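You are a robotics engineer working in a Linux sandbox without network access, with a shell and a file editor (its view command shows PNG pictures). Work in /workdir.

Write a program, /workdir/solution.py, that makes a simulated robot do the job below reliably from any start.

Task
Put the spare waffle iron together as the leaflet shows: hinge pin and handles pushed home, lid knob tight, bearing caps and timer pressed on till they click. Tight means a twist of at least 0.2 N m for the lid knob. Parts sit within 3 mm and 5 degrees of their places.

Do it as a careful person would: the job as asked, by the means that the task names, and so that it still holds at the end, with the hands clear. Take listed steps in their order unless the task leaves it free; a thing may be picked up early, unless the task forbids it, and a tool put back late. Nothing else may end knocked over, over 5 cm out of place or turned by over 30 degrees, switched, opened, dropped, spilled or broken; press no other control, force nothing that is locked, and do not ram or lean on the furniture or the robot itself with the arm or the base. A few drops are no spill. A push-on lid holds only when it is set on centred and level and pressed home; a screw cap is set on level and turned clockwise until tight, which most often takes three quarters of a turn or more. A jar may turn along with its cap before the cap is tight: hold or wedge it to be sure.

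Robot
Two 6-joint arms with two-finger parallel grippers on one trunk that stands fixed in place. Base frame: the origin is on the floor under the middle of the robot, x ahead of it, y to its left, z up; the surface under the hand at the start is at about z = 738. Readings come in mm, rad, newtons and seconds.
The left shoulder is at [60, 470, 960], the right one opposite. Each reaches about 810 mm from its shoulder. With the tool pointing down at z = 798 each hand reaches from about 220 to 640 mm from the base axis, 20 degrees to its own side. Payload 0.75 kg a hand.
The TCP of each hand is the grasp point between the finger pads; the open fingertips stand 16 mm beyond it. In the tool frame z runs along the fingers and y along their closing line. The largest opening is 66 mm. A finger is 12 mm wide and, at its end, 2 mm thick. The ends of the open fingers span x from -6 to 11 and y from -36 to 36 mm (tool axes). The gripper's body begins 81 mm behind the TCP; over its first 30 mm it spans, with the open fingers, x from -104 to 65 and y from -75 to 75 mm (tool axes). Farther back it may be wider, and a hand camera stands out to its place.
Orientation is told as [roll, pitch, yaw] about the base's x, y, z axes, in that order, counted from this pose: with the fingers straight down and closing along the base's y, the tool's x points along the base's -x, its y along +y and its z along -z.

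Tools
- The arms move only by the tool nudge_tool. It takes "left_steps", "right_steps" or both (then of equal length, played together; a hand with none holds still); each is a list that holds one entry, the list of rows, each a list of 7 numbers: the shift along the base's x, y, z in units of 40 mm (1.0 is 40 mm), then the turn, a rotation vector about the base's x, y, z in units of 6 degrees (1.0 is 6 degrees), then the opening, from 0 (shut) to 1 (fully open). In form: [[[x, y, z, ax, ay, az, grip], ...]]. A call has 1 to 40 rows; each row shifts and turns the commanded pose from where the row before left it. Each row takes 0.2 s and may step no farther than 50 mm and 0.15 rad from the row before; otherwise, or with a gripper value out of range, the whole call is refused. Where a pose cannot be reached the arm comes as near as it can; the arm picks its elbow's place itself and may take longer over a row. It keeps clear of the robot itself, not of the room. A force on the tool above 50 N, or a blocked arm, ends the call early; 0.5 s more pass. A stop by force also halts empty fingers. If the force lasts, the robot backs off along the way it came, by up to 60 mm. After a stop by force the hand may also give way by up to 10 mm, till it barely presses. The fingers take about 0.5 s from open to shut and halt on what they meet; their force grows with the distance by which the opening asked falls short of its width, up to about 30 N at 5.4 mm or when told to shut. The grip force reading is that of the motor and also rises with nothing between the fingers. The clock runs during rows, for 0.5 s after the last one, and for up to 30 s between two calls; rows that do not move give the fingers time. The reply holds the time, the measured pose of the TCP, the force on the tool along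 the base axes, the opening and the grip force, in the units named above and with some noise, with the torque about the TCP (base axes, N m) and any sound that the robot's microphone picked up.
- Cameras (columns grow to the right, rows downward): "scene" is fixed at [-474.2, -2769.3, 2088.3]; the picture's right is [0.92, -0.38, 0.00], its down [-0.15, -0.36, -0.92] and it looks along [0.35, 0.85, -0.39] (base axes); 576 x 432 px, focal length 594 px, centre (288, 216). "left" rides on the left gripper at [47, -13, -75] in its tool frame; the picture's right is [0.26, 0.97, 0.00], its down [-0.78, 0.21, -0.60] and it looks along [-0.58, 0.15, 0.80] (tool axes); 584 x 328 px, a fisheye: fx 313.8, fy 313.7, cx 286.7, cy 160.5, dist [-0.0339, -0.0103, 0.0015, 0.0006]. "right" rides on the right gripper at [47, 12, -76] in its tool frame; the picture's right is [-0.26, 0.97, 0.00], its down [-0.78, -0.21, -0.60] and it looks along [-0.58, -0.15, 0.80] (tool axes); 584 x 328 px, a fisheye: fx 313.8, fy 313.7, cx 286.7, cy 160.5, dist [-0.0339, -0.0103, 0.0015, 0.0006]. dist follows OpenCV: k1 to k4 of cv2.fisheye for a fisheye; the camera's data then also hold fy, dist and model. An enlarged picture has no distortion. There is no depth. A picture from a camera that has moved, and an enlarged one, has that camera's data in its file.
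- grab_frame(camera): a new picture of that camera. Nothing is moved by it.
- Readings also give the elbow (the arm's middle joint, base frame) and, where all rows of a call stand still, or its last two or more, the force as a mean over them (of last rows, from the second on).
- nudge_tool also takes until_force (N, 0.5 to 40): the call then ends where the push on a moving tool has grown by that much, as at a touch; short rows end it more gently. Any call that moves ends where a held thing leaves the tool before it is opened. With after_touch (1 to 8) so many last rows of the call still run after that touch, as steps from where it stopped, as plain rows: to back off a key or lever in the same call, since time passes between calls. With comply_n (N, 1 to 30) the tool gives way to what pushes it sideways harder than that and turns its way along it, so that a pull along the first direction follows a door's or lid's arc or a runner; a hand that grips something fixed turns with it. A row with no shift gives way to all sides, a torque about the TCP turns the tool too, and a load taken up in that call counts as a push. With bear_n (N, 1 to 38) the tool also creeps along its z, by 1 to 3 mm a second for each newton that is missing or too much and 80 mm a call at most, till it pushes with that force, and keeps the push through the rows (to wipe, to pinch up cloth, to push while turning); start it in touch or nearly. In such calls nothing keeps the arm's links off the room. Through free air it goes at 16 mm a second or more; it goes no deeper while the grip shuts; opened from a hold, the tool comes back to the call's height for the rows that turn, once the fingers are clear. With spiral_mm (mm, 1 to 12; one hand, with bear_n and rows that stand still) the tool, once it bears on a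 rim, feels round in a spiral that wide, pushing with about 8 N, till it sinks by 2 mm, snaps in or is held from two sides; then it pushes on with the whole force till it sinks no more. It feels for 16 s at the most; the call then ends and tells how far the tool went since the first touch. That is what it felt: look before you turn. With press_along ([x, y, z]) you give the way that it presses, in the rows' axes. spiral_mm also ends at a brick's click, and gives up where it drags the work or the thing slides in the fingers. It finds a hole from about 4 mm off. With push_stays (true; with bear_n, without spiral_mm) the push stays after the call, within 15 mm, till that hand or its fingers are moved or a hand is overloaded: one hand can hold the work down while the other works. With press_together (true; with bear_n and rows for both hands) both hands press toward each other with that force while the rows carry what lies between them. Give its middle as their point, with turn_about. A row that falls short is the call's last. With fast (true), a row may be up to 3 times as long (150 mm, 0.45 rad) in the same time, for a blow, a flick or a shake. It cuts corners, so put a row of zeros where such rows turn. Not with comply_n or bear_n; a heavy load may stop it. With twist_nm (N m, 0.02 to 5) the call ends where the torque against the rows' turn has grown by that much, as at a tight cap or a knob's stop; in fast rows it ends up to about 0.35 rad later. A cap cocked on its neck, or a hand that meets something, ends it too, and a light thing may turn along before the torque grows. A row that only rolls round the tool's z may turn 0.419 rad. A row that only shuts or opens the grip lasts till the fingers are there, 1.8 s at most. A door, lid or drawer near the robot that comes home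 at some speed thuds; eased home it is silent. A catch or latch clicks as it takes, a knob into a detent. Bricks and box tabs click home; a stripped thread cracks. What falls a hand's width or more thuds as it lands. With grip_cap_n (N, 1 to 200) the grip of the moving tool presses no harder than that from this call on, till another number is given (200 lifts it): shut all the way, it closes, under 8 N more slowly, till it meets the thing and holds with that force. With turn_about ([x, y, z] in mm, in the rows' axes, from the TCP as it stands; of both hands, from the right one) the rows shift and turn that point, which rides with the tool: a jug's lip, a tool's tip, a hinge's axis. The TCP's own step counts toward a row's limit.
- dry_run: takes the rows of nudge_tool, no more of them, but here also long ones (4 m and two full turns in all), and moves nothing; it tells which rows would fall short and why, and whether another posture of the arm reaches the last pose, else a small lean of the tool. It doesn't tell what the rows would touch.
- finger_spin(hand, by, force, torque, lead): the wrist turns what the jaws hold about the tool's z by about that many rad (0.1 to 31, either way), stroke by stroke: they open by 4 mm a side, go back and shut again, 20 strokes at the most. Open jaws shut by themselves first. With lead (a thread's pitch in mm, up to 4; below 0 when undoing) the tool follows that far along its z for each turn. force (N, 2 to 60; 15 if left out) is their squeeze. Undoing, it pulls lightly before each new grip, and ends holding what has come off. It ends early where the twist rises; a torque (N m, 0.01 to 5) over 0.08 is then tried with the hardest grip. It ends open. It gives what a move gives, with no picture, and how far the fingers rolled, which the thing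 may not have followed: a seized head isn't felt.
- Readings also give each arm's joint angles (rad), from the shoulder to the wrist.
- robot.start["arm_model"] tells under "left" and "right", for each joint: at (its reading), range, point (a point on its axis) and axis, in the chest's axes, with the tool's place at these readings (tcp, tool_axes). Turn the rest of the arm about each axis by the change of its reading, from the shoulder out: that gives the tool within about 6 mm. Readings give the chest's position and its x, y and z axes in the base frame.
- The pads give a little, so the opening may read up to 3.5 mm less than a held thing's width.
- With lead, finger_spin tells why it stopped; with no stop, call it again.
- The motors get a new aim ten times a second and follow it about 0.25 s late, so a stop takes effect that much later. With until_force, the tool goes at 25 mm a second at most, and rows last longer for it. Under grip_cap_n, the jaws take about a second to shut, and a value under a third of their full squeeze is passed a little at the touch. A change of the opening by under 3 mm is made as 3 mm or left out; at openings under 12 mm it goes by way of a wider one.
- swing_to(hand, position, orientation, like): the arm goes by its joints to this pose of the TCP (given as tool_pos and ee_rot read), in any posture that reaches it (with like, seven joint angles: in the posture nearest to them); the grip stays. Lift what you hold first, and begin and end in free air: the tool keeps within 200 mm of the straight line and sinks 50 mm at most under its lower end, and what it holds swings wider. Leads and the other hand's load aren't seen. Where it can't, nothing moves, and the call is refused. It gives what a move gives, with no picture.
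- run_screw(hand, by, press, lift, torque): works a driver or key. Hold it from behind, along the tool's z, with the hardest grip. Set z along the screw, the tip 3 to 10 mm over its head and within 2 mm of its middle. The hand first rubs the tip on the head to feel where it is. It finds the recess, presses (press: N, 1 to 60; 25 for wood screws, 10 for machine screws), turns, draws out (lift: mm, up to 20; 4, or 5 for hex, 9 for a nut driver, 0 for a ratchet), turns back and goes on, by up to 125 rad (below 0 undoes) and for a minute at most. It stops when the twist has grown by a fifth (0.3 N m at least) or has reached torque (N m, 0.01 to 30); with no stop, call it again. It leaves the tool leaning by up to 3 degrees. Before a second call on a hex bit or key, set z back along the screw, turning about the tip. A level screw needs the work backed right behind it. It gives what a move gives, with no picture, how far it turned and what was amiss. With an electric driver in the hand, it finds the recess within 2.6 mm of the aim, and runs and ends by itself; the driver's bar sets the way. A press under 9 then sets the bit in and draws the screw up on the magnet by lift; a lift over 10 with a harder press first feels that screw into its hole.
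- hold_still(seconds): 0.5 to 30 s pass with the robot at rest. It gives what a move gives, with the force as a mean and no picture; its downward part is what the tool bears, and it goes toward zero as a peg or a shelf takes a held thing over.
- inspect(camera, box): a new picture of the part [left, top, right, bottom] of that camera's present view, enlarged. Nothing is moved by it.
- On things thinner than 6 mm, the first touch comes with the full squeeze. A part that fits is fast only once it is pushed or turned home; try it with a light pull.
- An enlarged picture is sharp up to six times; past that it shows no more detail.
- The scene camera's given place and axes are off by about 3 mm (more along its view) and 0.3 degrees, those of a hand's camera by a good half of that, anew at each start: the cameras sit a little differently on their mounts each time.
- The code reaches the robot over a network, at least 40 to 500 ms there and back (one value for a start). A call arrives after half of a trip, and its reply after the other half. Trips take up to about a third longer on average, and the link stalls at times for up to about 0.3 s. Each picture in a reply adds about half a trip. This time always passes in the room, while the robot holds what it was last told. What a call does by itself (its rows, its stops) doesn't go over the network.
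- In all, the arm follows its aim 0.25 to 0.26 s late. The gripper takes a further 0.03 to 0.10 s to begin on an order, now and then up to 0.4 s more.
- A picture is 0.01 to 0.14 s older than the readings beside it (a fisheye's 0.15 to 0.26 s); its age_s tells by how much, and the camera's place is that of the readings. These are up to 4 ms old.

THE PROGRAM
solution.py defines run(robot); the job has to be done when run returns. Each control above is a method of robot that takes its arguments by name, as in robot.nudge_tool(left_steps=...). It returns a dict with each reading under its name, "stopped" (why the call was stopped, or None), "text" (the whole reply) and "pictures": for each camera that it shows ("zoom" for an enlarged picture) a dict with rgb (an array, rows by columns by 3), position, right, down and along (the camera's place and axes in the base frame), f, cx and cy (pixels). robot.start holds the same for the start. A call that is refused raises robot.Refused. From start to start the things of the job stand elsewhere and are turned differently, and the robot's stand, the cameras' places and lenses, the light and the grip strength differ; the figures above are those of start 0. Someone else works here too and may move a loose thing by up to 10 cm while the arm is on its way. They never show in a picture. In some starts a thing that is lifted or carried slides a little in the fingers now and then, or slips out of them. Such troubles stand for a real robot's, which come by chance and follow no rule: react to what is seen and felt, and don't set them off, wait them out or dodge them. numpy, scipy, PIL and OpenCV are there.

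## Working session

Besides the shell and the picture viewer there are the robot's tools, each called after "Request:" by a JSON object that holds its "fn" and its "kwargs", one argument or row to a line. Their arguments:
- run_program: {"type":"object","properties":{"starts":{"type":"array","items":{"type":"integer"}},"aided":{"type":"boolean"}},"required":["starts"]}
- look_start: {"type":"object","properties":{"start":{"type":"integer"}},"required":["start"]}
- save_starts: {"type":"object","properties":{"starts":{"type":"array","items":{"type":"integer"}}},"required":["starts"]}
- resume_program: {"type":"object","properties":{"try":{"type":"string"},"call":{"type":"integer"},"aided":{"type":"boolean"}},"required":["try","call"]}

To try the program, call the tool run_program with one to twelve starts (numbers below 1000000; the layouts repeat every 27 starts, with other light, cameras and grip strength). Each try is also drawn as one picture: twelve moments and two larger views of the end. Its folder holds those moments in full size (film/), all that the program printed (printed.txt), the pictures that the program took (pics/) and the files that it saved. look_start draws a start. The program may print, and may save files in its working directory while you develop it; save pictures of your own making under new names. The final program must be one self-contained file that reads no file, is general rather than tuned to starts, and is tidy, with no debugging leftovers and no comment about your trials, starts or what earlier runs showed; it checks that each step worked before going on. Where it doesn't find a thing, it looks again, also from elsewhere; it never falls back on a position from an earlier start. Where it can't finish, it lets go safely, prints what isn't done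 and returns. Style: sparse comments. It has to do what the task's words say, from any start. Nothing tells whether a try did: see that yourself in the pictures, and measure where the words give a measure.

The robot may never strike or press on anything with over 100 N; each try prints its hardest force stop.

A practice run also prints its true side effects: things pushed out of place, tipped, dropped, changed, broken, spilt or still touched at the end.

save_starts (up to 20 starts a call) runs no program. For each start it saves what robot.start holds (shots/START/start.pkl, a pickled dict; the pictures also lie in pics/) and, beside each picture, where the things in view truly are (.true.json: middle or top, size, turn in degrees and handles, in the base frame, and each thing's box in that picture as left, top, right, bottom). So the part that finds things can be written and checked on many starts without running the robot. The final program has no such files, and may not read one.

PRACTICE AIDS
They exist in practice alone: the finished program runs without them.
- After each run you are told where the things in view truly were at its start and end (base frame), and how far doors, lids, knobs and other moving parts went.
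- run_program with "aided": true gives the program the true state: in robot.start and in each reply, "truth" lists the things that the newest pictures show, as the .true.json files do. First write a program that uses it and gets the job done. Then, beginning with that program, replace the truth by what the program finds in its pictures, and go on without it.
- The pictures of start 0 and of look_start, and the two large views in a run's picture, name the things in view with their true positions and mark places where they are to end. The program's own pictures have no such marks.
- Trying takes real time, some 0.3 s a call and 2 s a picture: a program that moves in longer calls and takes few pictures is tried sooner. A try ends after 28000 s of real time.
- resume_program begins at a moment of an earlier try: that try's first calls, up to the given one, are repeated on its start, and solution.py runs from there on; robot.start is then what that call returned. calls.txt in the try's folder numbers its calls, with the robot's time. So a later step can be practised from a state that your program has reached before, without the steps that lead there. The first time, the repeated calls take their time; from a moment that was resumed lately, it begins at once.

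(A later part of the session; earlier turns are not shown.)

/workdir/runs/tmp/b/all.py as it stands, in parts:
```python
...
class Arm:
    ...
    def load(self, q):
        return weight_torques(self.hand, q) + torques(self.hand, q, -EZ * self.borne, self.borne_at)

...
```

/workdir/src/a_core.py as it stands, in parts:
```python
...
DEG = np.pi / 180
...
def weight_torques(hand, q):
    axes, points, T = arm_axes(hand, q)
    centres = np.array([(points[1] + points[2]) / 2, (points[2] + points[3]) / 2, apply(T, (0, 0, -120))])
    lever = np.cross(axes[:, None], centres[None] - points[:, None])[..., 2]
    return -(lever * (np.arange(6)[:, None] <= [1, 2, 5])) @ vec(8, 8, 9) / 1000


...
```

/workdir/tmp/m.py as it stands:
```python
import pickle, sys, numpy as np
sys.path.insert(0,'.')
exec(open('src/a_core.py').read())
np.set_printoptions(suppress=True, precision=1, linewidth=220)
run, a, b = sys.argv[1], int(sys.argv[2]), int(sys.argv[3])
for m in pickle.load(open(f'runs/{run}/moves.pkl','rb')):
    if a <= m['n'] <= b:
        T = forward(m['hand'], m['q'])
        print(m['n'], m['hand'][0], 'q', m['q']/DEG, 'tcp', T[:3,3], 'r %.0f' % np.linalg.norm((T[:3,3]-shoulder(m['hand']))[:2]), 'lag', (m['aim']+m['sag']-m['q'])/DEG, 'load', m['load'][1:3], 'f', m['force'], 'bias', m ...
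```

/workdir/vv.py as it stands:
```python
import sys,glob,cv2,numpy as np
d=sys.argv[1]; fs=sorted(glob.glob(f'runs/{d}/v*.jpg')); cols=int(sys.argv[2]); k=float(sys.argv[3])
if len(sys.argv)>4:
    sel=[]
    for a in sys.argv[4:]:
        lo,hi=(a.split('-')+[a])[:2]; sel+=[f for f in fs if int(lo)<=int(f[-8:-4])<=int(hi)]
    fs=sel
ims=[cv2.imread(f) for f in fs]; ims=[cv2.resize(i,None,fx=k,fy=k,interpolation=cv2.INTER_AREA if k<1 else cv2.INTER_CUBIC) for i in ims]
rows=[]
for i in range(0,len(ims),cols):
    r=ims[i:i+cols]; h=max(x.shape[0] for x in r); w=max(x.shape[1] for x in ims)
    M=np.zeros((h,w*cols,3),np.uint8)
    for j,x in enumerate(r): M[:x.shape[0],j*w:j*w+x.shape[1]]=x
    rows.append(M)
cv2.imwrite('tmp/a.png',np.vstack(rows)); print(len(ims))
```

```bash
cd /workdir && sed -n '/^Q_LOW/,$p' src/a_core.py | head -130
```

```text
Q_LOW = np.array([-3.054, -1.815, 0.035, -3.054, -1.832, -3.054])
Q_HIGH = np.array([3.054, 1.221, 3.106, 3.054, 2.199, 3.054])


def vec(*a):
    return np.array(a, float)


def unit(v):
    v = np.asarray(v, float)
    return v / max(np.linalg.norm(v), 1e-12)


def wrap(a, period=2 * np.pi):
    return (a + period / 2) % period - period / 2


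def rot(v):
    return cv2.Rodrigues(np.asarray(v, float).reshape(3, 1))[0]


def rotvec(R):
    return Rotation.from_matrix(R).as_rotvec()


def rx(a):
    c, s = np.cos(a), np.sin(a)
    return np.array([[1, 0, 0], [0, c, -s], [0, s, c]])


def ry(a):
    c, s = np.cos(a), np.sin(a)
    return np.array([[c, 0, s], [0, 1, 0], [-s, 0, c]])


def rz(a):
    c, s = np.cos(a), np.sin(a)
    return np.array([[c, -s, 0], [s, c, 0], [0, 0, 1]])


def pose(p=(0, 0, 0), R=None):
    T = np.eye(4)
    T[:3, 3] = p
    if R is not None:
        T[:3, :3] = R
    return T


def flat(x, y, z, yaw=0.0):
    return pose((x, y, z), rz(yaw))


def inv(T):
    return pose(-T[:3, :3].T @ T[:3, 3], T[:3, :3].T)


def apply(T, P):
    return np.asarray(P, float) @ T[:3, :3].T + T[:3, 3]


def shifted(T, d):
    return pose(T[:3, 3] + d, T[:3, :3])


def yaw_of(T):
    return np.arctan2(T[1, 0] - T[0, 1], T[0, 0] + T[1, 1])


def gap(A, B):
    return np.linalg.norm(A[:3, 3] - B[:3, 3]), np.linalg.norm(rotvec(A[:3, :3] @ B[:3, :3].T))


def blend(A, B, t):
    turn = rotvec(B[:3, :3] @ A[:3, :3].T)
    return pose(A[:3, 3] + t * (B[:3, 3] - A[:3, 3]), rot(t * turn) @ A[:3, :3])


def skew(w):
    return np.array([[0, -w[2], w[1]], [w[2], 0, -w[0]], [-w[1], w[0], 0]])


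def screw(x):
    """The pose that a twist (shift, turn) leads to."""
    K = skew(x[3:])
    return pose((np.eye(3) + K / 2 + K @ K / 6) @ x[:3], rot(x[3:]))


def unscrew(T):
    w = rotvec(T[:3, :3])
    K = skew(w)
    return np.r_[np.linalg.solve(np.eye(3) + K / 2 + K @ K / 6, T[:3, 3]), w]


def adjoint(T):
    R = T[:3, :3]
    return np.block([[R, skew(T[:3, 3]) @ R], [np.zeros((3, 3)), R]])


def spread(x, y, z, roll, pitch, yaw):
    """A covariance from deviations in mm and degrees."""
    return np.diag(vec(x, y, z, roll * DEG, pitch * DEG, yaw * DEG) ** 2)


def shoulder(hand):
    return vec(60, 470 * SIDE[hand], 960)


def outreach(hand, T):
    return np.linalg.norm((T[:3, 3] - shoulder(hand))[:2])


def arm_points(hand, q):
    """Elbow, wrist and tool pose for six joint angles."""
    s = SIDE[hand]
    base = rz(-s * q[0])
    elbow = shoulder(hand) + base @ ry(q[1] + UPPER_LEAN)[:, 2] * UPPER
    R = base @ ry(q[1] + q[2])
    wrist = elbow + R[:, 2] * FORE
    R = R @ rz(-s * q[3]) @ ry(q[4]) @ rz(-s * q[5])
    return elbow, wrist, pose(wrist + R[:, 2] * HAND, R)


def forward(hand, q):
    return arm_points(hand, q)[2]


def arm_axes(hand, q):
    """Each joint's axis and a point on it, and the tool pose."""
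    s = SIDE[hand]
    elbow, wrist, T = arm_points(hand, q)
```

```bash
cd /workdir && sed -n '/^def arm_axes/,$p' src/a_core.py | tail -62; grep -n "Kind(" src/d_parts.py | cut -c1-200; cat > tmp/m2.py <<'EOF'
import pickle, sys, glob, numpy as np
exec(open('src/a_core.py').read())
np.set_printoptions(suppress=True, precision=1, linewidth=220)
for f in sorted(glob.glob('runs/03[3-7]*/moves.pkl')):
    try: M = pickle.load(open(f,'rb'))
    except Exception: continue
    if not M: continue
    for hand in ('left','right'):
        ms = [m for m in M if m['hand']==hand]
        out = []
        for a, m in zip(ms, ms[1:]):
            if max(a['load'][1], m['load'][1]) > 10.2 and (m['aim']+m['sag']-m['q'])[1] < 0 and m['side'][1] < -0.9:
                out.append('%d:%.1f>%.1f d%.1f lag%.1f' % (m['n'], a['load'][1], m['load'][1], (m['q']-a['q'])[1]/DEG, (m['aim']+m['sag']-m['q'])[1]/DEG))
        if out: print(f[5:16], hand[0], ' | '.join(out[:9]))
EOF
python tmp/m2.py
```

```text
    return -(lever * (np.arange(6)[:, None] <= [1, 2, 5])) @ vec(8, 8, 9) / 1000


def joints_for(hand, T, margin=0.0):
    """Joint angles with the elbow up and the wrist bent down, or None."""
    s = SIDE[hand]
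    w = T[:3, 3] - HAND * T[:3, 2] - shoulder(hand)
    d = np.linalg.norm(w)
    if not 120 < d < UPPER + FORE - 0.5:
        return None
    yaw = np.arctan2(w[1], w[0])
    aim = np.arctan2(np.hypot(w[0], w[1]), w[2])
    upper = aim - np.arccos((UPPER ** 2 + d * d - FORE ** 2) / (2 * UPPER * d))
    fore = aim + np.arccos((FORE ** 2 + d * d - UPPER ** 2) / (2 * FORE * d))
    M = (rz(yaw) @ ry(fore)).T @ T[:3, :3]
    q = vec(-s * yaw, upper - UPPER_LEAN, fore - upper + UPPER_LEAN, -s * np.arctan2(M[1, 2], M[0, 2]),
            np.arccos(np.clip(M[2, 2], -1, 1)), -s * np.arctan2(M[2, 1], -M[2, 0]))
    if np.any(q < Q_LOW + margin) or np.any(q > Q_HIGH - margin):
        return None
    return q


class Camera:
    def __init__(self, pic):
        self.rgb = pic.get("rgb")
        R = np.array([pic["right"], pic["down"], pic["along"]], float).T
        u, _, v = np.linalg.svd(R)
        self.T = pose(pic["position"], u @ v)
        self.f = vec(pic["f"], pic.get("fy", pic["f"]))
        self.c = vec(pic["cx"], pic["cy"])
        self.dist = np.array(pic["dist"], float) if pic.get("model") == "fisheye" else None

    def _bend(self, th):
        t = th * th
        k = self.dist
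        return th * (1 + t * (k[0] + t * (k[1] + t * (k[2] + t * k[3]))))

    def pixels(self, P):
        """Pixels of points given in the camera's own axes."""
        if self.dist is None:
            return P[..., :2] / np.maximum(P[..., 2:], 1e-3) * self.f + self.c
        r = np.maximum(np.hypot(P[..., 0], P[..., 1]), 1e-9)
        scale = self._bend(np.minimum(np.arctan2(r, P[..., 2]), 1.5)) / r
        return P[..., :2] * scale[..., None] * self.f + self.c

    def project(self, P):
        return self.pixels(apply(inv(self.T), P))

    def rays(self, uv):
        m = (np.asarray(uv, float) - self.c) / self.f
        if self.dist is not None:
            r = np.maximum(np.linalg.norm(m, axis=-1), 1e-9)
            th = r.copy()
            for _ in range(6):
                th = th + (r - self._bend(th))
            m = m * (np.tan(np.minimum(th, 1.5)) / r)[..., None]
        d = np.concatenate([m, np.ones(m.shape[:-1] + (1,))], -1) @ self.T[:3, :3].T
        return d / np.linalg.norm(d, axis=-1, keepdims=True)

    def on_level(self, uv, z):
        d = self.rays(uv)
        return self.T[:3, 3] + d * ((z - self.T[2, 3]) / d[..., 2])[..., None]
156:FRAME = Kind("frame", frame_shape, 2.5, 1, (0, 0, 20), 12)
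157:PAN = Kind("drip pan", pan_shape, 3, 2, (0, 0, 4), 2.0)
158:BLOCK = Kind("bearing block", block_shape, 1.5, 2, (0, 0, 21), 0.2)
159:HOUSING = Kind("housing", housing_shape, 2.5, 1, (8, 0, 12), 5.5)
160:CAP = Kind("bearing cap", cap_shape, 1.5, 2, (0, 0, 22), 0.2)
161:HANDLE = Kind("handle", handle_shape, 1.5, 1, (2, 0, 10), 0.2)
162:EARED = Kind("eared grid", eared_shape, 3, 2, (0, 0, 10), 2.0)
163:BOSSED = Kind("bossed grid", bossed_shape, 2.5, 0, (0, 0, 10), 2.0)
164:LID = Kind("lid", lid_shape, 2.5, 1, (12, 0, 22), 5.5)
165:PIN = Kind("hinge pin", pin_shape, 1.5, 1, (0, -18, 10), 0.3)
166:KNOB = Kind("lid knob", knob_shape, 1.5, 0, (0, 0, 12), 0.1)
167:TIMER = Kind("timer", timer_shape, 1.5, 1, (0, 0, 12), 0.2)
035_start24 l 549:10.3>8.8 d-25.6 lag-0.8 | 609:9.6>10.9 d-2.6 lag-0.5 | 615:10.6>10.5 d-0.5 lag-0.7 | 616:10.5>10.5 d0.1 lag-1.0 | 617:10.5>10.5 d-0.5 lag-0.9 | 649:9.4>10.4 d-2.6 lag-0.9
035_start24 r 269:9.8>11.2 d-2.4 lag-1.3 | 279:10.2>10.2 d-0.3 lag-0.8 | 388:9.4>10.5 d-2.0 lag-0.7
037_start0/ l 675:9.5>10.6 d-2.1 lag-1.8 | 689:11.1>11.1 d0.0 lag-0.7 | 704:9.5>10.6 d-1.6 lag-2.1 | 734:9.2>10.4 d-2.5 lag-1.5 | 759:10.8>4.2 d-48.5 lag-0.3 | 772:9.8>10.9 d-1.2 lag-2.6
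037_start0/ r 323:10.2>10.0 d-5.6 lag-1.6 | 324:10.0>11.3 d-2.6 lag-1.9 | 455:9.2>10.3 d-2.3 lag-0.9
037_start17 r 348:9.9>11.3 d-0.4 lag-1.9 | 365:11.3>11.3 d-2.3 lag-2.3 | 367:11.3>11.2 d-0.2 lag-3.0 | 388:9.9>11.2 d-0.6 lag-2.8 | 402:11.3>11.3 d-0.2 lag-1.7 | 405:11.3>11.3 d0.1 lag-1.3 | 408:11.3>11.3 d0.0 lag-1.2 | 412:11.4>11.3 d-0.1 lag-1.3 | 414:11.3>11.3 d-0.3 lag-1.1
037_start2/ l 621:9.9>11.2 d-2.2 lag-1.7 | 647:11.3>8.0 d-27.4 lag-0.6 | 658:9.8>11.0 d-2.0 lag-1.7 | 693:9.8>11.0 d-2.5 lag-1.5 | 713:10.8>8.0 d-16.7 lag-1.1 | 724:9.8>11.1 d-2.4 lag-1.4 | 731:10.7>2.7 d-63.6 lag-0.4
037_start2/ r 278:9.8>10.9 d-2.0 lag-0.4
037_start22 l 695:10.0>11.2 d-0.7 lag-3.3 | 704:11.2>11.3 d0.0 lag-5.0 | 708:11.4>11.4 d-0.1 lag-2.9 | 747:10.0>11.3 d-0.3 lag-3.4 | 797:10.1>11.3 d-0.3 lag-3.5 | 804:11.3>11.4 d-0.1 lag-5.0 | 820:11.6>11.5 d-0.6 lag-1.5 | 822:11.5>11.5 d0.2 lag-1.6 | 833:10.2>9.9 d-7.4 lag-1.3
037_start22 r 310:9.5>10.8 d-2.1 lag-0.5 | 473:9.5>10.6 d-1.9 lag-1.0
037_start4/ l 73:8.4>10.9 d-2.8 lag-1.3 | 75:10.9>8.4 d-17.4 lag-0.9
037_start4/ r 315:10.0>11.4 d-3.2 lag-0.4 | 445:9.5>10.6 d-2.4 lag-0.6
037_start6/ l 426:11.2>11.2 d-0.1 lag-1.0 | 429:11.2>11.1 d-0.1 lag-1.1 | 663:10.0>11.3 d-0.9 lag-2.9 | 670:11.2>11.2 d-0.6 lag-3.5 | 679:11.5>11.4 d0.1 lag-1.3 | 682:11.5>11.5 d-0.2 lag-1.1 | 683:11.5>11.4 d-0.3 lag-0.7 | 702:10.0>11.3 d-1.1 lag-2.5 | 719:10.9>9.9 d-12.9 lag-1.5
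037_start6/ r 298:9.2>10.3 d-2.4 lag-1.3 | 416:9.3>10.5 d-1.9 lag-1.4
037_start9/ r 363:9.9>11.1 d-2.2 lag-1.0
```

```bash
cd /workdir && cat > tmp/m3.py <<'EOF'
import pickle, sys, glob, numpy as np
exec(open('src/a_core.py').read())
np.set_printoptions(suppress=True, precision=2, linewidth=220)
for f in sorted(glob.glob('runs/03[57]*/moves.pkl')):
    try: M = pickle.load(open(f,'rb'))
    except Exception: continue
    if not M: continue
    for hand in ('left','right'):
        ms = [m for m in M if m['hand']==hand]
        res = []
        for j in (1, 2):
            A, y = [], []
            for a, m in zip(ms, ms[1:]):
                W = weight_torques(hand, m['q'])
                if m['free'] and abs(m['side'][j]) > 0.99 and abs(m['load'][1]-W[1]) < 0.25 and (m['q']-a['q'])[j]*m['side'][j] > 0.5*DEG:
                    A.append([1, W[j]-(7,4)[j-1], m['side'][j], m['side'][j]*(W[j]-(7,4)[j-1])]); y.append((m['aim']-m['q'])[j]/DEG)
            A, y = np.array(A), np.array(y)
            if j == 2: A = A[:, [0, 2]]
            w = np.ones(len(y))
            for _ in range(5):
                c = np.linalg.lstsq(A*w[:,None], y*w, rcond=None)[0]; r = y-A@c; w = 1/np.sqrt(1+(r/0.1)**2)
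            res.append('%s n%d sd%.2f' % (c, len(y), np.median(abs(r))))
        print(f[5:16], hand[0], *res)
EOF
python tmp/m3.py
```

```text
035_start24 l [-0.76 -0.13  0.69  0.13] n35 sd0.14 [-0.91  0.62] n36 sd0.37
035_start24 r [-1.14 -0.19  0.8   0.11] n58 sd0.16 [0.24 0.38] n55 sd0.38
037_start0/ l [-1.08 -0.16  0.83  0.08] n55 sd0.11 [-0.36  0.33] n58 sd0.18
037_start0/ r [-1.16 -0.2   0.77  0.05] n120 sd0.16 [-0.36  0.46] n89 sd0.36
037_start1/ l [-0.89 -0.16  0.73  0.06] n27 sd0.07 [-0.47  0.56] n27 sd0.13
037_start1/ r [-1.17 -0.17  0.76  0.06] n34 sd0.10 [-0.15  0.37] n34 sd0.18
037_start10 l [-1.14 -0.13  0.72  0.08] n27 sd0.08 [-0.44  0.34] n28 sd0.11
037_start10 r [-1.01 -0.13  0.75  0.09] n67 sd0.09 [-0.56  0.36] n68 sd0.10
037_start12 l [-1.03 -0.14  0.75  0.08] n177 sd0.12 [-0.52  0.43] n172 sd0.24
037_start12 r [-0.89 -0.13  0.73  0.07] n282 sd0.16 [-0.33  0.39] n265 sd0.22
037_start14 l [-0.91 -0.16  0.76  0.08] n22 sd0.09 [-0.53  0.52] n22 sd0.08
037_start14 r [-0.91 -0.11  0.73  0.09] n29 sd0.07 [-0.6   0.41] n29 sd0.16
037_start17 l [-0.91 -0.07  0.66  0.07] n21 sd0.08 [-0.54  0.35] n18 sd0.10
037_start17 r [-1.   -0.12  0.79  0.09] n89 sd0.14 [-0.47  0.39] n73 sd0.16
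037_start2/ l [-1.09 -0.18  0.72  0.08] n45 sd0.13 [-0.29  0.18] n40 sd0.20
037_start2/ r [-0.91 -0.12  0.76  0.08] n136 sd0.21 [-0.46  0.31] n107 sd0.28
037_start22 l [-0.96 -0.14  0.77  0.1 ] n39 sd0.13 [-0.54  0.33] n35 sd0.18
037_start22 r [-1.07 -0.1   0.74  0.1 ] n131 sd0.18 [-0.49  0.41] n100 sd0.33
037_start4/ l [-0.93 -0.15  0.78  0.09] n96 sd0.23 [-0.64  0.41] n100 sd0.31
037_start4/ r [-0.99 -0.1   0.7   0.07] n213 sd0.20 [-0.33  0.29] n197 sd0.25
037_start6/ l [-0.99 -0.16  0.78  0.06] n67 sd0.09 [-0.41  0.28] n64 sd0.15
037_start6/ r [-1.16 -0.14  0.77  0.07] n123 sd0.11 [-0.4   0.36] n101 sd0.23
037_start7/ l [-0.98 -0.12  0.71  0.08] n31 sd0.08 [-0.43  0.43] n31 sd0.12
037_start7/ r [-1.03 -0.13  0.69  0.06] n57 sd0.10 [-0.42  0.41] n57 sd0.14
037_start9/ l [-1.1  -0.16  0.78  0.05] n49 sd0.10 [-0.15  0.41] n44 sd0.17
037_start9/ r [-1.06 -0.17  0.77  0.08] n91 sd0.08 [-0.5   0.39] n69 sd0.14
```

```bash
cd /workdir && grep -B28 "LOST c213" runs/037_start12/out.txt | cut -c1-190; grep -n "^    v" runs/037_start12/out.txt | awk '{print $2}' | uniq | tr '\n' ' ' | grep -o "v19[0-9].*v213"; 
```

```text
    v173 r bearing block ok  m0.81 n115 s 0.6 d(0.0 0.2 -0.2 | 0.0 -0.0 -0.1) err [-3.89  6.11 -2.95] 0.7
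      adv c177 r F0.0 left -0.2 off (-0.8 -0.4 -0.2 | -0.1 0.2 -0.3) w65.7 f[-1.  0.  4.] dq[-0.   1.2  0.3  0.2 -0.5 -0.6]
    v180 r bearing cap   ok  m0.85 n162 s 0.7 d(-0.1 -0.2 -0.4 | -0.2 1.0 -0.4) err [-3.39  5.22 -3.19] 0.2
   held w47.7 (-0.6 -0.1 -0.3 | 0.2 0.8 0.3)
    v182 r bearing cap   ok  m0.84 n161 s 0.1 d(0.0 -0.1 -0.2 | -0.2 0.2 -0.1) err [ 3.84  5.23 -2.16] 0.2
      adv c184 r F0.0 left 1.6 off (-1.1 -0.4 1.6 | 0.1 0.5 -0.1) w47.7 f[-10.   2.   2.] dq[ 0.2  1.3 -0.2  0.2 -0.8 -0.4]
      adv c185 r F0.0 left 0.4 off (0.4 -0.5 0.4 | -0.0 0.1 -0.1) w47.7 f[-5.  1.  9.] dq[ 0.2  1.7  0.2  0.2 -0.7 -0.3]
      adv c186 r F2.0 left 0.3 off (0.5 -0.6 0.3 | -0.0 0.0 0.0) w47.7 f[ 6. -2. 13.] dq[ 0.2  1.9  0.4  0.2 -0.7 -0.2]
    v191 r bearing cap   ok  m0.75 n154 s 4.3 d(0.9 0.3 0.2 | -0.0 0.1 -0.3) err [ 4.46  5.29 -2.98] 0.0
    v191 r lid           ok  m0.85 n 86 s 1.2 d(-0.2 0.0 -0.1 | -0.0 -0.0 -0.2) err [ 2.25  5.05 -2.99] 0.8
    v191 r drip pan      ok  m0.64 n191 s30.1 d(1.4 -0.8 0.1 | -0.0 -0.0 -0.1) err [ 2.86  8.86 -3.02] 0.3
    v191 r timer         ok  m0.71 n 37 s 3.9 d(-0.6 0.7 0.2 | -0.0 -0.0 0.1) err [ 2.98  6.74 -3.15] 0.4
== take bearing block right c191 r 533 tilt 0 slant 0
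    v193 r bearing block ok  m0.77 n188 s 0.6 d(0.6 1.1 0.3 | 0.0 -0.0 0.1) err [-3.64  6.62 -3.09] 1.1
    v193 r frame         ok  m0.70 n229 s 6.0 d(-0.9 1.4 0.8 | 0.0 0.1 0.0) err [-2.54  8.23 -3.02] 1.3
    v193 r eared grid    ok  m0.52 n193 s12.0 d(0.1 -1.1 -0.1 | 0.0 0.0 0.4) err [ 1.86  2.3  -3.25] 0.0
    v193 r bearing block ok  m0.80 n180 s 7.5 d(0.8 0.4 -0.3 | -0.1 0.1 0.1) err [-4.2   6.38 -3.03] 0.7
      adv c197 r F0.0 left 3.2 off (-0.7 -0.3 3.2 | -0.3 0.1 0.2) w53.8 f[ -9. -12.   2.] dq[ 0.   1.5 -0.4  0.1 -0.3 -0.4]
      adv c198 r F0.0 left -1.0 off (-0.5 0.8 -1.0 | 0.0 -0.0 0.2) w53.8 f[1. 1. 4.] dq[-0.2  1.6 -0.1  0.2 -0.2 -0.3]
    v201 r bearing block ok  m0.84 n182 s 0.6 d(0.1 0.1 -0.8 | 0.1 -0.5 -0.3) err [-3.97  5.23 -3.86] 1.1
   held w37.0 (-0.5 0.0 -1.0 | -0.1 -0.6 0.2)
    v204 r bearing block ok  m0.85 n183 s 0.2 d(0.0 -0.2 -0.5 | -0.2 0.6 -0.1) err [ 3.81  5.21 -2.17] 0.3
      adv c206 r F0.0 left 4.0 off (-1.0 -0.9 4.0 | 0.1 -0.2 -0.0) w37.0 f[2. 0. 4.] dq[-0.2  1.7 -0.2  0.2 -0.2 -0.3]
      adv c207 r F0.0 left 0.3 off (-0.6 -1.0 0.3 | 0.2 -0.1 -0.4) w37.0 f[-8.  4.  5.] dq[ 0.1  1.7 -0.6 -0.1 -0.5 -0.3]
      adv c208 r F2.0 left 0.1 off (0.5 -1.4 0.1 | -0.1 -0.3 -0.4) w37.0 f[-4.  1.  7.] dq[ 0.   1.9 -0.5  0.  -0.2 -0.4]
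    v213 r bearing block BAD m0.32 n198 s28.5 d(16.3 9.1 -0.2 | -0.0 -0.1 1.0) err [  6.42  -5.58 -56.02] 0.9
    v213 r bearing block BAD m0.35 n191 s12.2 d(26.7 9.1 -0.4 | -0.0 0.0 -0.3) err [  6.42  -5.58 -56.02] 0.9
    v213 r bearing block BAD m0.31 n187 s 1.6 d(18.3 14.1 -0.1 | -0.0 -0.0 12.8) err [  6.42  -5.58 -56.02] 0.9
LOST c213 bearing block
v191 v193 v201 v204 v213
```

```bash
cd /workdir && rm -f tmp/a.png && python vv.py 037_start12 2 1 191 204 213
```

```text
3
```

View /workdir/tmp/a.png

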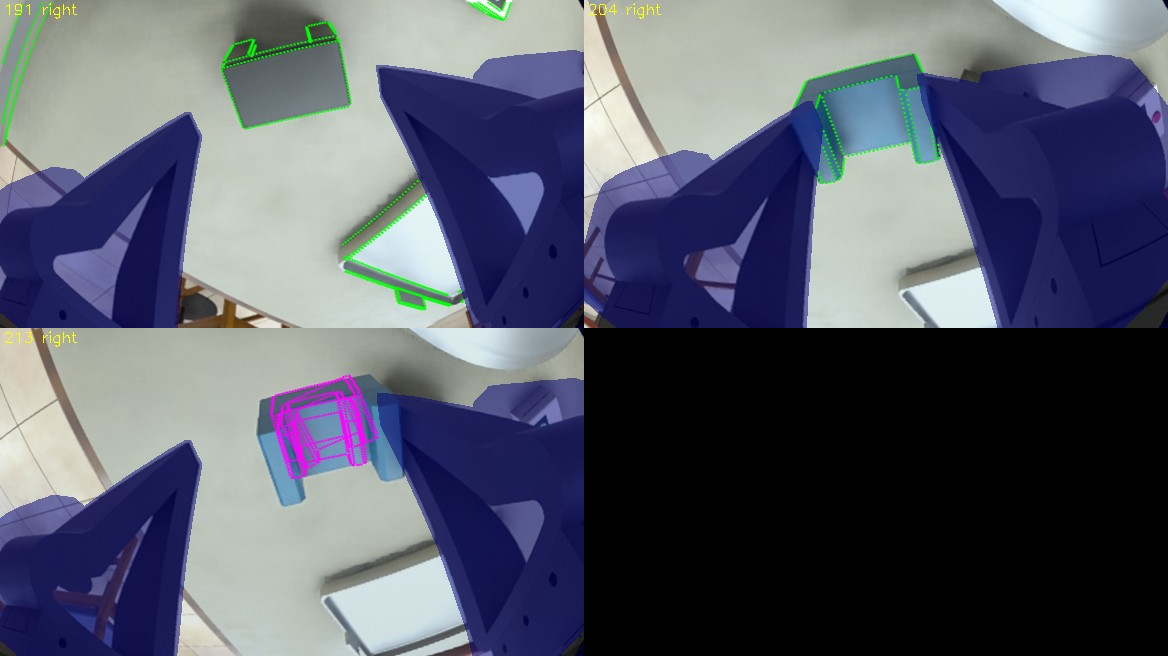

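```bash
cd /workdir && awk '/attempt done=3/,/TROUBLE c465/' runs/037_start4/out.txt | grep -v "adv c" | cut -c1-260 | tail -42; python tmp/m.py 037_start4 444 461 | cut -c1-200
```

```text
#### attempt done=3 housing c428 t776 cpu117
## saved s3 428
    v430 l housing       ok  m0.72 n347 s 0.6 d(-0.6 -0.3 0.4 | -0.0 -0.0 0.4) err [ 4.11 -0.76 -0.28] -0.1
    v430 l bossed grid   BAD m0.34 n 26 s 2.5 d(1.5 -0.4 0.8 | -0.1 -0.0 -0.0) err [ 4.66 -2.81 -0.88] -0.0
    v438 r housing       ok  m0.70 n178 s 2.9 d(0.4 -0.5 0.2 | -0.2 0.1 -0.4) err [ 3.6  -0.87 -0.26] -0.5
    v438 r frame         ok  m0.83 n225 s 5.3 d(0.0 1.3 -1.1 | 0.0 0.1 0.2) err [ 0.64 -0.93 -0.75] -0.1
    v438 r drip pan      ok  m0.67 n 48 s 6.6 d(0.5 -0.1 -0.4 | -0.0 0.0 -0.1) err [ 0.02 -0.94 -0.79] 0.2
    v446 l housing       ok  m0.74 n376 s 2.7 d(-0.7 -1.4 0.8 | 0.2 0.1 0.6) err [ 3.02 -0.6   1.36] 0.2
    v447 r housing       ok  m0.76 n196 s 1.8 d(0.1 0.2 -0.2 | -0.1 -0.2 -0.4) err [ 2.76 -0.69  1.45] -0.0
    v447 r frame         ok  m0.84 n 83 s 1.9 d(0.0 -0.2 -0.6 | -0.0 -0.0 -0.0) err [ 0.48 -0.9  -0.63] -0.1
   !! call 448 nudge_tool {'stopped': 'stopped in row 6 (left hand): the held thing left the tool; the commanded pose is now the measured one'}
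   !! call 451 nudge_tool {'stopped': 'stopped in row 8 (right hand): the held thing left the tool; the commanded pose is now the measured one', 'heard': 'thud, thud'}
TROUBLE c461 Trouble('the housing slipped out') | <lambda> do_step fit_housing lower_housing study_housing
    v463 r frame         BAD m0.36 n167 s15.0 d(5.3 -4.4 0.1 | -0.0 -0.0 1.7) err [-26.52 -56.9   -0.63] 0.9
    v463 r drip pan      BAD m0.49 n208 s39.2 d(-8.8 -5.0 2.3 | -1.3 -0.0 -0.5) err [-26.16 -55.94  -0.66] 1.2
    v463 r frame         BAD m0.41 n161 s14.6 d(8.3 9.3 0.8 | 0.1 -0.0 0.4) err [-26.52 -56.9   -0.63] 0.9
    v463 r drip pan      BAD m0.55 n208 s33.7 d(-16.7 -6.0 1.4 | -1.2 0.1 -1.3) err [-26.16 -55.94  -0.66] 1.2
    v463 r frame         BAD m0.42 n161 s 4.4 d(9.0 9.4 0.5 | 0.1 -0.0 0.5) err [-26.52 -56.9   -0.63] 0.9
    v463 r drip pan      ok  m0.57 n207 s 7.2 d(-16.8 -6.6 1.0 | -0.7 -0.2 -1.8) err [-20.01 -72.55  -0.66] -0.5
    v463 r bearing block BAD m0.07 n 82 s 3.5 d(-0.5 -1.4 -0.1 | 0.1 0.0 -0.8) err [-23.52 -73.22  -0.91] -0.8
    v463 r bearing block BAD m0.30 n 71 s 9.4 d(0.0 3.0 -0.0 | -0.2 -0.4 0.0) err [-16.61 -73.92   0.26] -0.7
    v465 l housing       BAD m0.14 n235 s11.2 d(4.4 7.9 1.6 | 3.6 -0.2 2.6) err [-241.35  180.77  739.87] -108.4
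    v465 l housing       BAD m0.18 n225 s12.5 d(17.9 1.9 3.8 | -0.7 -2.3 4.2) err [-241.35  180.77  739.87] -108.4
    v465 l housing       BAD m0.23 n208 s21.8 d(18.3 -22.2 7.8 | -1.7 -0.0 59.5) err [-241.35  180.77  739.87] -108.4
LOST c465 housing
TROUBLE c465 Trouble('the housing is not where it was') | <lambda> do_step fit_housing reach_for sight
444 l q [-2.1 39.  91.4 27.5 68.3 51.7] tcp [476.2 399.3 787.8] r 422 lag [ 0.1  0.7  0.2  0.2 -0.2  0.3] load [7.7 2.8] f [2.7 0.7 2.4] bias [-0.1 -0.2]
444 r q [61.6 51.8 64.7  4.7 43.8 -0.2] tcp [339.2  71.2 777. ] r 609 lag [-0.4  1.3  0.2 -0.1 -0.9  0.1] load [9.5 3.7] f [ -5.9 -10.3   3.1] bias [-0.3 -0.6]
445 l q [-2.1 35.9 91.2 27.  71.  53.6] tcp [477.1 399.7 813.8] r 423 lag [ 0.1 -0.5 -0.1 -0.2  0.3  0.2] load [9.1 3.6] f [10.4  0.9 -9.9] bias [-0.1 -0.2]
445 r q [61.5 49.3 64.3  4.4 46.4 -0.4] tcp [341.1  71.3 802.2] r 610 lag [-0.2 -0.6  0.3  0.  -0.5  0.4] load [10.6  4.5] f [ 8.4 15.7 -9.5] bias [-0.3 -0.6]
448 l q [-2.  29.9 88.5 26.  79.  57.5] tcp [478.  398.5 874.5] r 424 lag [ 0.   0.2  0.2 -0.1  0.1  0.1] load [9. 4.] f [-1.5  0.4  0.9] bias [-0.2 -0.2]
448 r q [61.7 44.8 62.   4.2 53.9  0.5] tcp [337.8  69.8 855.3] r 607 lag [-0.3  0.3  0.6 -0.1 -0.7  0.2] load [10.5  4.6] f [3.  3.9 0.8] bias [-0.3 -0.6]
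451 l q [16.6 22.  88.4 31.9 74.3 83.5] tcp [455.3 246.  939. ] r 454 lag [ 0.   0.2  0.2 -0.1  0.1  0.1] load [8.7 4.6] f [0.3 0.  1. ] bias [-0.2 -0.2]
451 r q [ 46.3  16.9  95.4  12.9  52.7 -27.3] tcp [ 362.7 -101.4  926.6] r 477 lag [-0.3  0.3  0.6 -0.1 -0.7  0.2] load [7.8 4.4] f [-2.1 -1.5 -0.5] bias [-0.3 -0.6]
452 l q [16.6 22.  88.4 31.8 74.3 83.6] tcp [455.3 246.  939. ] r 454 lag [0.  0.2 0.2 0.  0.1 0. ] load [7.2 3.6] f [ 1.3 -0.7  2.4] bias [-0.2 -0.2]
452 r q [ 46.3  16.9  95.8  13.   52.3 -27.4] tcp [ 362.1 -102.   924.7] r 476 lag [-0.3  0.3  0.2 -0.1 -0.3  0.3] load [6.8 3.8] f [2.5 3.5 0.3] bias [-0.3 -0.6]
453 l q [16.7 22.  88.6 31.8 74.3 83.5] tcp [454.5 246.1 938. ] r 454 lag [-0.   0.2  0.   0.   0.2  0.1] load [7.2 3.6] f [ 0.7 -0.1  2.9] bias [-0.2 -0.2]
453 r q [ 46.3  16.9  95.8  13.   52.3 -27.4] tcp [ 362.1 -102.   924.7] r 476 lag [-0.3  0.3  0.2 -0.1 -0.3  0.3] load [6.8 3.8] f [1.9 2.4 1.2] bias [-0.3 -0.6]
454 l q [16.7 22.  88.6 31.8 74.3 83.5] tcp [454.5 246.1 938. ] r 454 lag [-0.   0.2  0.   0.   0.2  0.1] load [7.2 3.6] f [ 0.6 -0.1  2.7] bias [-0.2 -0.2]
456 l q [14.6 20.9 85.8 31.1 79.1 84.1] tcp [458.4 261.3 961. ] r 450 lag [-0.1 -0.7 -0.2 -0.3  0.1  0.4] load [7.1 3.7] f [ 1.5 -1.1 -6. ] bias [-0.2 -0.2]
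457 l q [13.3 19.6 83.3 30.1 82.9 85.3] tcp [461.  273.5 982.4] r 447 lag [-0.3 -0.3 -0.6  0.2  0.5 -0.2] load [7.1 3.7] f [ 2.  -1.  -5.5] bias [ 0.  -0.1]
458 r q [ 46.3  16.9  95.8  13.   52.3 -27.4] tcp [ 362.1 -102.   924.7] r 476 lag [-0.3  0.3  0.2 -0.1 -0.3  0.3] load [6.8 3.8] f [1.9 2.4 0.9] bias [-0.3 -0.6]
460 r q [ 45.4  14.3  95.1  12.5  56.  -27.2] tcp [ 362.5 -112.5  946.3] r 468 lag [ 0.  -1.   0.  -0.1  0.   0.4] load [6.6 3.9] f [ 2.1  2.5 -6. ] bias [-0.3 -0.6]
461 r q [ 44.9  11.8  93.9  12.   59.7 -26.8] tcp [ 360.9 -119.9  970.9] r 462 lag [-0.1 -0.9  0.1  0.1 -0.   0.2] load [6.5 3.9] f [ 1.2  2.1 -5.8] bias [ 0.4 -0.3]
```

```bash
cd /workdir && rm -f tmp/a.png && python vv.py 037_start4 2 1 446 447 449 450
```

```text
2
```

View /workdir/tmp/a.png

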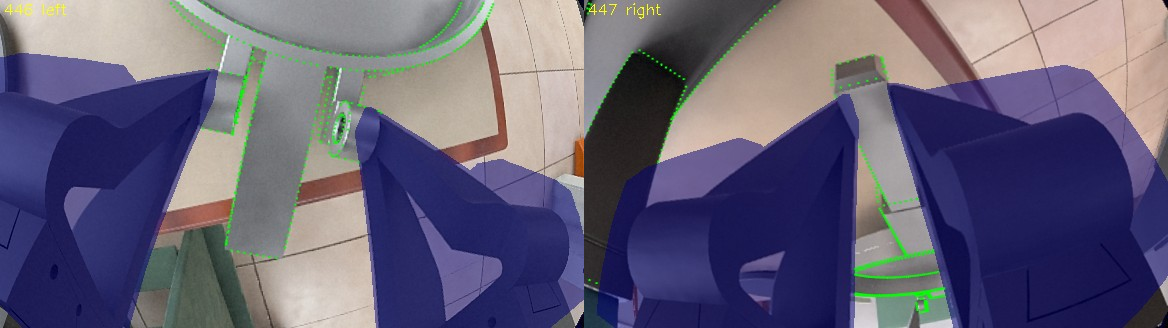

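```bash
cd /workdir && sed -n '444,462p' runs/037_start4/calls.txt; grep -l "left the tool" runs/*/out.txt | while read f; do echo $f $(grep -c "left the tool" $f); done; for s in 0 2 6; do grep -A1 -B1 "left the tool" runs/037_start$s/out.txt | cut -c1-200 | head -8; done; ls runs/037_start4/film | head -20
```

```text
444 809.4 s nudge_tool
445 811.5 s nudge_tool
446 811.6 s grab_frame
447 811.9 s grab_frame
448 814.4 s nudge_tool
449 823.2 s nudge_tool
450 831.8 s nudge_tool
451 834.3 s nudge_tool
452 835.3 s nudge_tool
453 837.0 s nudge_tool
454 838.4 s nudge_tool
455 839.2 s swing_to
456 841.6 s nudge_tool
457 843.3 s nudge_tool
458 844.7 s nudge_tool
459 845.5 s swing_to
460 847.9 s nudge_tool
461 849.6 s nudge_tool
462 852.1 s nudge_tool
runs/037_start0/out.txt 2
runs/037_start2/out.txt 3
runs/037_start4/out.txt 2
runs/037_start6/out.txt 2
   held w6.6 (3.4 0.3 1.1 | -6.3 0.1 4.0)
   !! call 736 nudge_tool {'stopped': 'stopped in row 9 (left hand): the held thing left the tool; the commanded pose is now the measured one'}
TROUBLE c741 Trouble('the eared grid slipped out') | <lambda> do_step fit_eared install line_up study measure_held
--
   !! call 782 nudge_tool {'stopped': 'stopped in row 4 (left hand): the force on the tool passed its limit at 50 N (the readings are from after the stop); the commanded pose is now the measured one'}
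   !! call 784 nudge_tool {'stopped': 'stopped in row 6 (left hand): the held thing left the tool; the commanded pose is now the measured one'}
TROUBLE c788 Trouble('the eared grid slipped out') | free_hands put_back set_down measure_held
TROUBLE c626 Trouble('the left hand was stopped on its way') | <lambda> do_step fit_eared install line_up make_way travel
   !! call 628 nudge_tool {'stopped': 'stopped in row 3 (left hand): the held thing left the tool; the commanded pose is now the measured one'}
TROUBLE c631 Trouble('the eared grid slipped out') | free_hands put_back set_down measure_held
--
   held w6.5 (2.3 0.3 2.0 | -5.7 0.2 4.5)
   !! call 696 nudge_tool {'stopped': 'stopped in row 7 (left hand): the held thing left the tool; the commanded pose is now the measured one'}
TROUBLE c696 Trouble('the left hand was stopped on its way') | <lambda> do_step fit_eared install line_up make_way travel
--
   held w6.2 (0.7 0.3 1.7 | -6.0 0.5 0.1)
   !! call 749 nudge_tool {'stopped': 'stopped in row 9 (left hand): the held thing left the tool; the commanded pose is now the measured one'}
TROUBLE c754 Trouble('the eared grid slipped out') | <lambda> do_step fit_eared install line_up study measure_held
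--
    v795 l eared grid    BAD m0.48 n228 s 4.8 d(6.3 2.3 -16.3 | -0.0 -11.4 4.7) err [ 1.86 -1.36 32.23] -77.1
   !! call 796 nudge_tool {'stopped': 'stopped in row 5 (left hand): the held thing left the tool; the commanded pose is now the measured one'}
      adv c797 l F0.0 left 14.3 off (-0.0 -0.2 14.3 | -0.0 0.0 -0.1) w0.0 f[-2.  0.  3.] dq[-0.1  0.1  0.5 -0.2 -0.1  0.3]
00_0s.png
01_68s.png
02_120s.png
03_202s.png
04_292s.png
05_460s.png
06_635s.png
07_926s.png
08_1084s.png
09_1333s.png
10_1562s.png
11_1753s.png
```

```bash
cd /workdir && sed -n 1,154p src/d_parts.py
```

```text
# ---------------------------------------------------------------- the parts, in mm from the middle of their foot

BOTH = (-1, 1)


def frame_shape(s):
    s.box(pm(170), pm(105), (2, 17.6), r=3)
    s.prism(rectangle(pm(105.5), pm(95.5)), (17.6, 20.5), caps=(INNER, CREASE), sides=False)
    s.prism(rectangle(pm(101.5), pm(91.5))[::-1], (17.6, 20.5), caps=(INNER, CREASE), sides=False)
    s.solid(cuboid(pm(105.5), pm(95.5), (17.6, 20.5)), cuboid(pm(101.5), pm(91.5), (0, 50)))
    for x in (-150, 150):
        s.box(pm(14.8, x), pm(27.7), (17.6, 104), r=0.8, caps=(INNER, CREASE), solid=False)
        s.solid(cuboid(pm(14.8, x), pm(27.7), (17.6, 104)), cuboid(pm(8.2, x), pm(12.2), (90, 120)), r=1)
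        s.prism(rectangle(pm(7, x), pm(11))[::-1], (90, 102.8), caps=(None, CREASE), sides=False)
        s.prism(rectangle(pm(8.2, x), pm(12.2))[::-1], (90, 104), caps=(None, CREASE), sides=False)
    s.patch(pm(22, 140), pm(20, -71.7), 18.1)
    s.ring(4, 19, (1, 0), (0, 1), centre=(-140, -72))


def pan_shape(s):
    for k in BOTH:
        for a, b, out in (((k * 100, -80), (k * 100, 80), k * EX), ((-90, k * 90), (90, k * 90), k * EY)):
            c, d = a - 2 * out[:2], b - 2 * out[:2]
            s.line((*a, 16.3), (*b, 16.3), out, EZ)
            s.line((*c, 16.3), (*d, 16.3), -out, EZ)
            s.line((*a, 0), (*b, 0), out, -EZ, r=3)
            s.line((*c, 2), (*d, 2), -out, EZ, INNER)
        s.box(pm(22), pm(1.5, k * 88.5), (17, 32))
    s.solid(cuboid(pm(100), pm(90), (0, 16.3)), cuboid(pm(98), pm(88), (2, 50)), r=2)


def block_shape(s):
    half = [(19, 12), (19, 38.5), (17.5, 40), (12.9, 40), (11.4, 38.5), (11.4, 28)]
    s.prism(half + [(-y, z) for y, z in half[::-1]], pm(12), "x")
    s.box(pm(6.5), pm(10.5), (0, 12), caps=(CREASE, None))
    s.solid(cuboid(pm(12), pm(19), (12, 28)))
    for k in BOTH:
        s.solid(hull([(x, k * y, z) for x in pm(12) for y, z in half]))


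def knuckle(s, y, z, keep):
    s.rod(9, y, (z, -116), "y")
    for end, k in zip(y, BOTH):
        s.ring(9, end, (1, 0), (0, k), centre=(z, -116), axis="y", keep=keep)
        s.ring(4.6, end, (-1, 0), (0, k), centre=(z, -116), axis="y")


def housing_shape(s):
    for radius, k in ((95, 1), (89.5, -1)):
        s.ring(radius, 26, (k, 0), (0, 1), keep=lambda P: np.abs(P[:, 0]) > 0.19)
    s.ring(95, 0.8, (1, 0), (0, -1), r=3)
    s.ring(88, 4, (-1, 0), (0, 1), INNER)
    s.rod(95, (3, 26), solid=False)
    s.solid(drum(95, (0, 26)), drum(89.5, (4, 99)), r=2)
    s.box((-168, -94), pm(11), (14.3, 26), skip=(1,))
    s.box((94, 180), pm(11), (14.3, 26), skip=(3,))
    s.box((180, 250), pm(7), (15, 25), skip=(3,))
    for k in BOTH:
        for j in BOTH:
            s.line((j * 15.7, k * 88.5, 26), (j * 15.7, k * 93.5, 26), (-j, 0, 0), EZ)
        knuckle(s, pm(5.8, k * 21.8), 40, lambda P: P[:, 2] > -0.6)
        s.box((-121.5, -93), pm(5.5, k * 21.5), (15.5, 25), skip=(1,))


def cap_shape(s):
    s.box(pm(15.4), pm(24.4), (28, 36.2), r=1.5)
    for k in BOTH:
        s.box(pm(15.5), pm(5.55, k * 18.95), (0, 28), caps=(CREASE, None), solid=False, skip=(1 - k,))
        s.solid(cuboid(pm(15.5), pm(5.55, k * 18.95), (0, 28)), cuboid(pm(12.5), pm(19.5), (-5, 50)))
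        for j in BOTH:
            s.line((j * 15.5, k * 13.4, 1), (j * 15.5, k * 13.4, 28), (j, 0, 0), (0, -k, 0))
            s.line((j * 12.5, k * 13.4, 1), (j * 12.5, k * 13.4, 28), (-j, 0, 0), (0, -k, 0))


def handle_shape(s):
    s.prism(rectangle(pm(12), (0, 20)), (-36.8, 29.5), "x")
    s.solid(cuboid((-36.8, 29.5), pm(12), (0, 20)), cuboid((-50, 20), pm(8), pm(6.1, 10)))
    s.box((29.5, 37), pm(12), (0, 20), r=2, skip=(3,))
    s.prism(rectangle(pm(8), pm(6.1, 10))[::-1], (-35.4, 20), "x", caps=(CREASE, None), sides=False)


def eared_shape(s):
    s.ring(87, 25, (1, 0), (0, 1), keep=lambda P: np.abs(P[:, 0]) > 0.16)
    s.ring(81.1, 25, (-1, 0), (0, 1))
    s.ring(87, 0, (1, 0), (0, -1), r=1)
    s.rod(87, (2, 25), solid=False)
    s.solid(drum(87, (0, 25)), drum(81.1, (10, 99)), r=1)
    for k in BOTH:
        s.box(pm(14), pm(14, k * 101), (13.2, 25), skip=(1 - k,))
    for i in range(-3, 4):
        for j in range(-3, 4):
            if i * i + j * j <= 9:
                s.box(pm(6.15, i * 23), pm(6.15, j * 23), (10, 18), caps=(None, CREASE), sides=False)


def bossed_shape(s):
    s.ring(86.8, 15.2, (1, 0), (0, 1), r=1)
    s.ring(87, 6, (1, 0), (0, -1), r=1)
    s.rod(87, (7, 14), solid=False)
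    s.solid(drum(87, (6, 15.2)), r=1.5)
    for radius, foot, top in ((11, 15.4, 37.3), (3.5, 37.4, 57.6)):
        s.rod(radius, (foot, top))
        s.ring(radius, top, (1, 0), (0, 1), r=0.6)
        s.ring(radius, foot, (1, 0), (0, 1), INNER)


def lid_shape(s):
    s.ring(94.4, 0, (1, 0), (0, -1))
    s.rod(95, (0.6, 24.7))
    s.ring(95, 24.7, (1, 0), (1, 1))
    s.ring(84, 34.4, (1, 1), (0.1, 1))
    s.solid(drum(84, (0, 34.4)))
    s.ring(4.5, 35, (-1, 0), (0, 1))
    s.box((40.5, 75), pm(11.7), (35, 46), caps=(None, CREASE))
    s.box((96, 250), pm(7.1), (17, 27), skip=(3,))
    knuckle(s, pm(15), 10, lambda P: P[:, 0] < 0.5)
    s.box((-110.4, -94), pm(15), (8, 19.5), skip=(1,))


def pin_shape(s):
    s.box(pm(10), (-45, -15), (0, 20), r=2)
    s.rod(4, (-15, 44.5), (10, 0), "y")
    s.ring(4, 44.5, (1, 0), (0, 1), centre=(10, 0), axis="y", r=0.5)


def knob_shape(s):
    s.rod(15, (6.2, 18.6))
    s.ring(15, 18.6, (1, 0), (1, 1))
    s.ring(13.3, 21, (1, 1), (0, 1))
    s.ring(15, 6.2, (1, 0), (1, -1))
    s.solid(drum(13.3, (6, 21)))


def timer_shape(s):
    s.box(pm(24), pm(18), (10, 19.5), r=2)
    s.box(pm(24), pm(18), (0, 10), caps=(CREASE, None))
    s.patch(pm(19), (-1.4, 14.4), 19.7)
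    s.ring(4.5, 20.5, (1, 0), (0, 1), centre=(0, -9.4))


class Kind:
    """turns: how many ways round it looks the same (0: any); centre: of its weight; weight: about, in N."""

    def __init__(self, name, draw, step, turns, centre, weight):
        self.name, self.turns, self.centre, self.weight = name, turns, vec(*centre), weight
        self.shape = Shape(step)
        draw(self.shape)
        self.shape.done()
        self.skin = self.shape.skin(3.0)
        self.coarse = thinned(self.skin, 9.0)
        self.field = 2.2 * self.shape.size + 80
```

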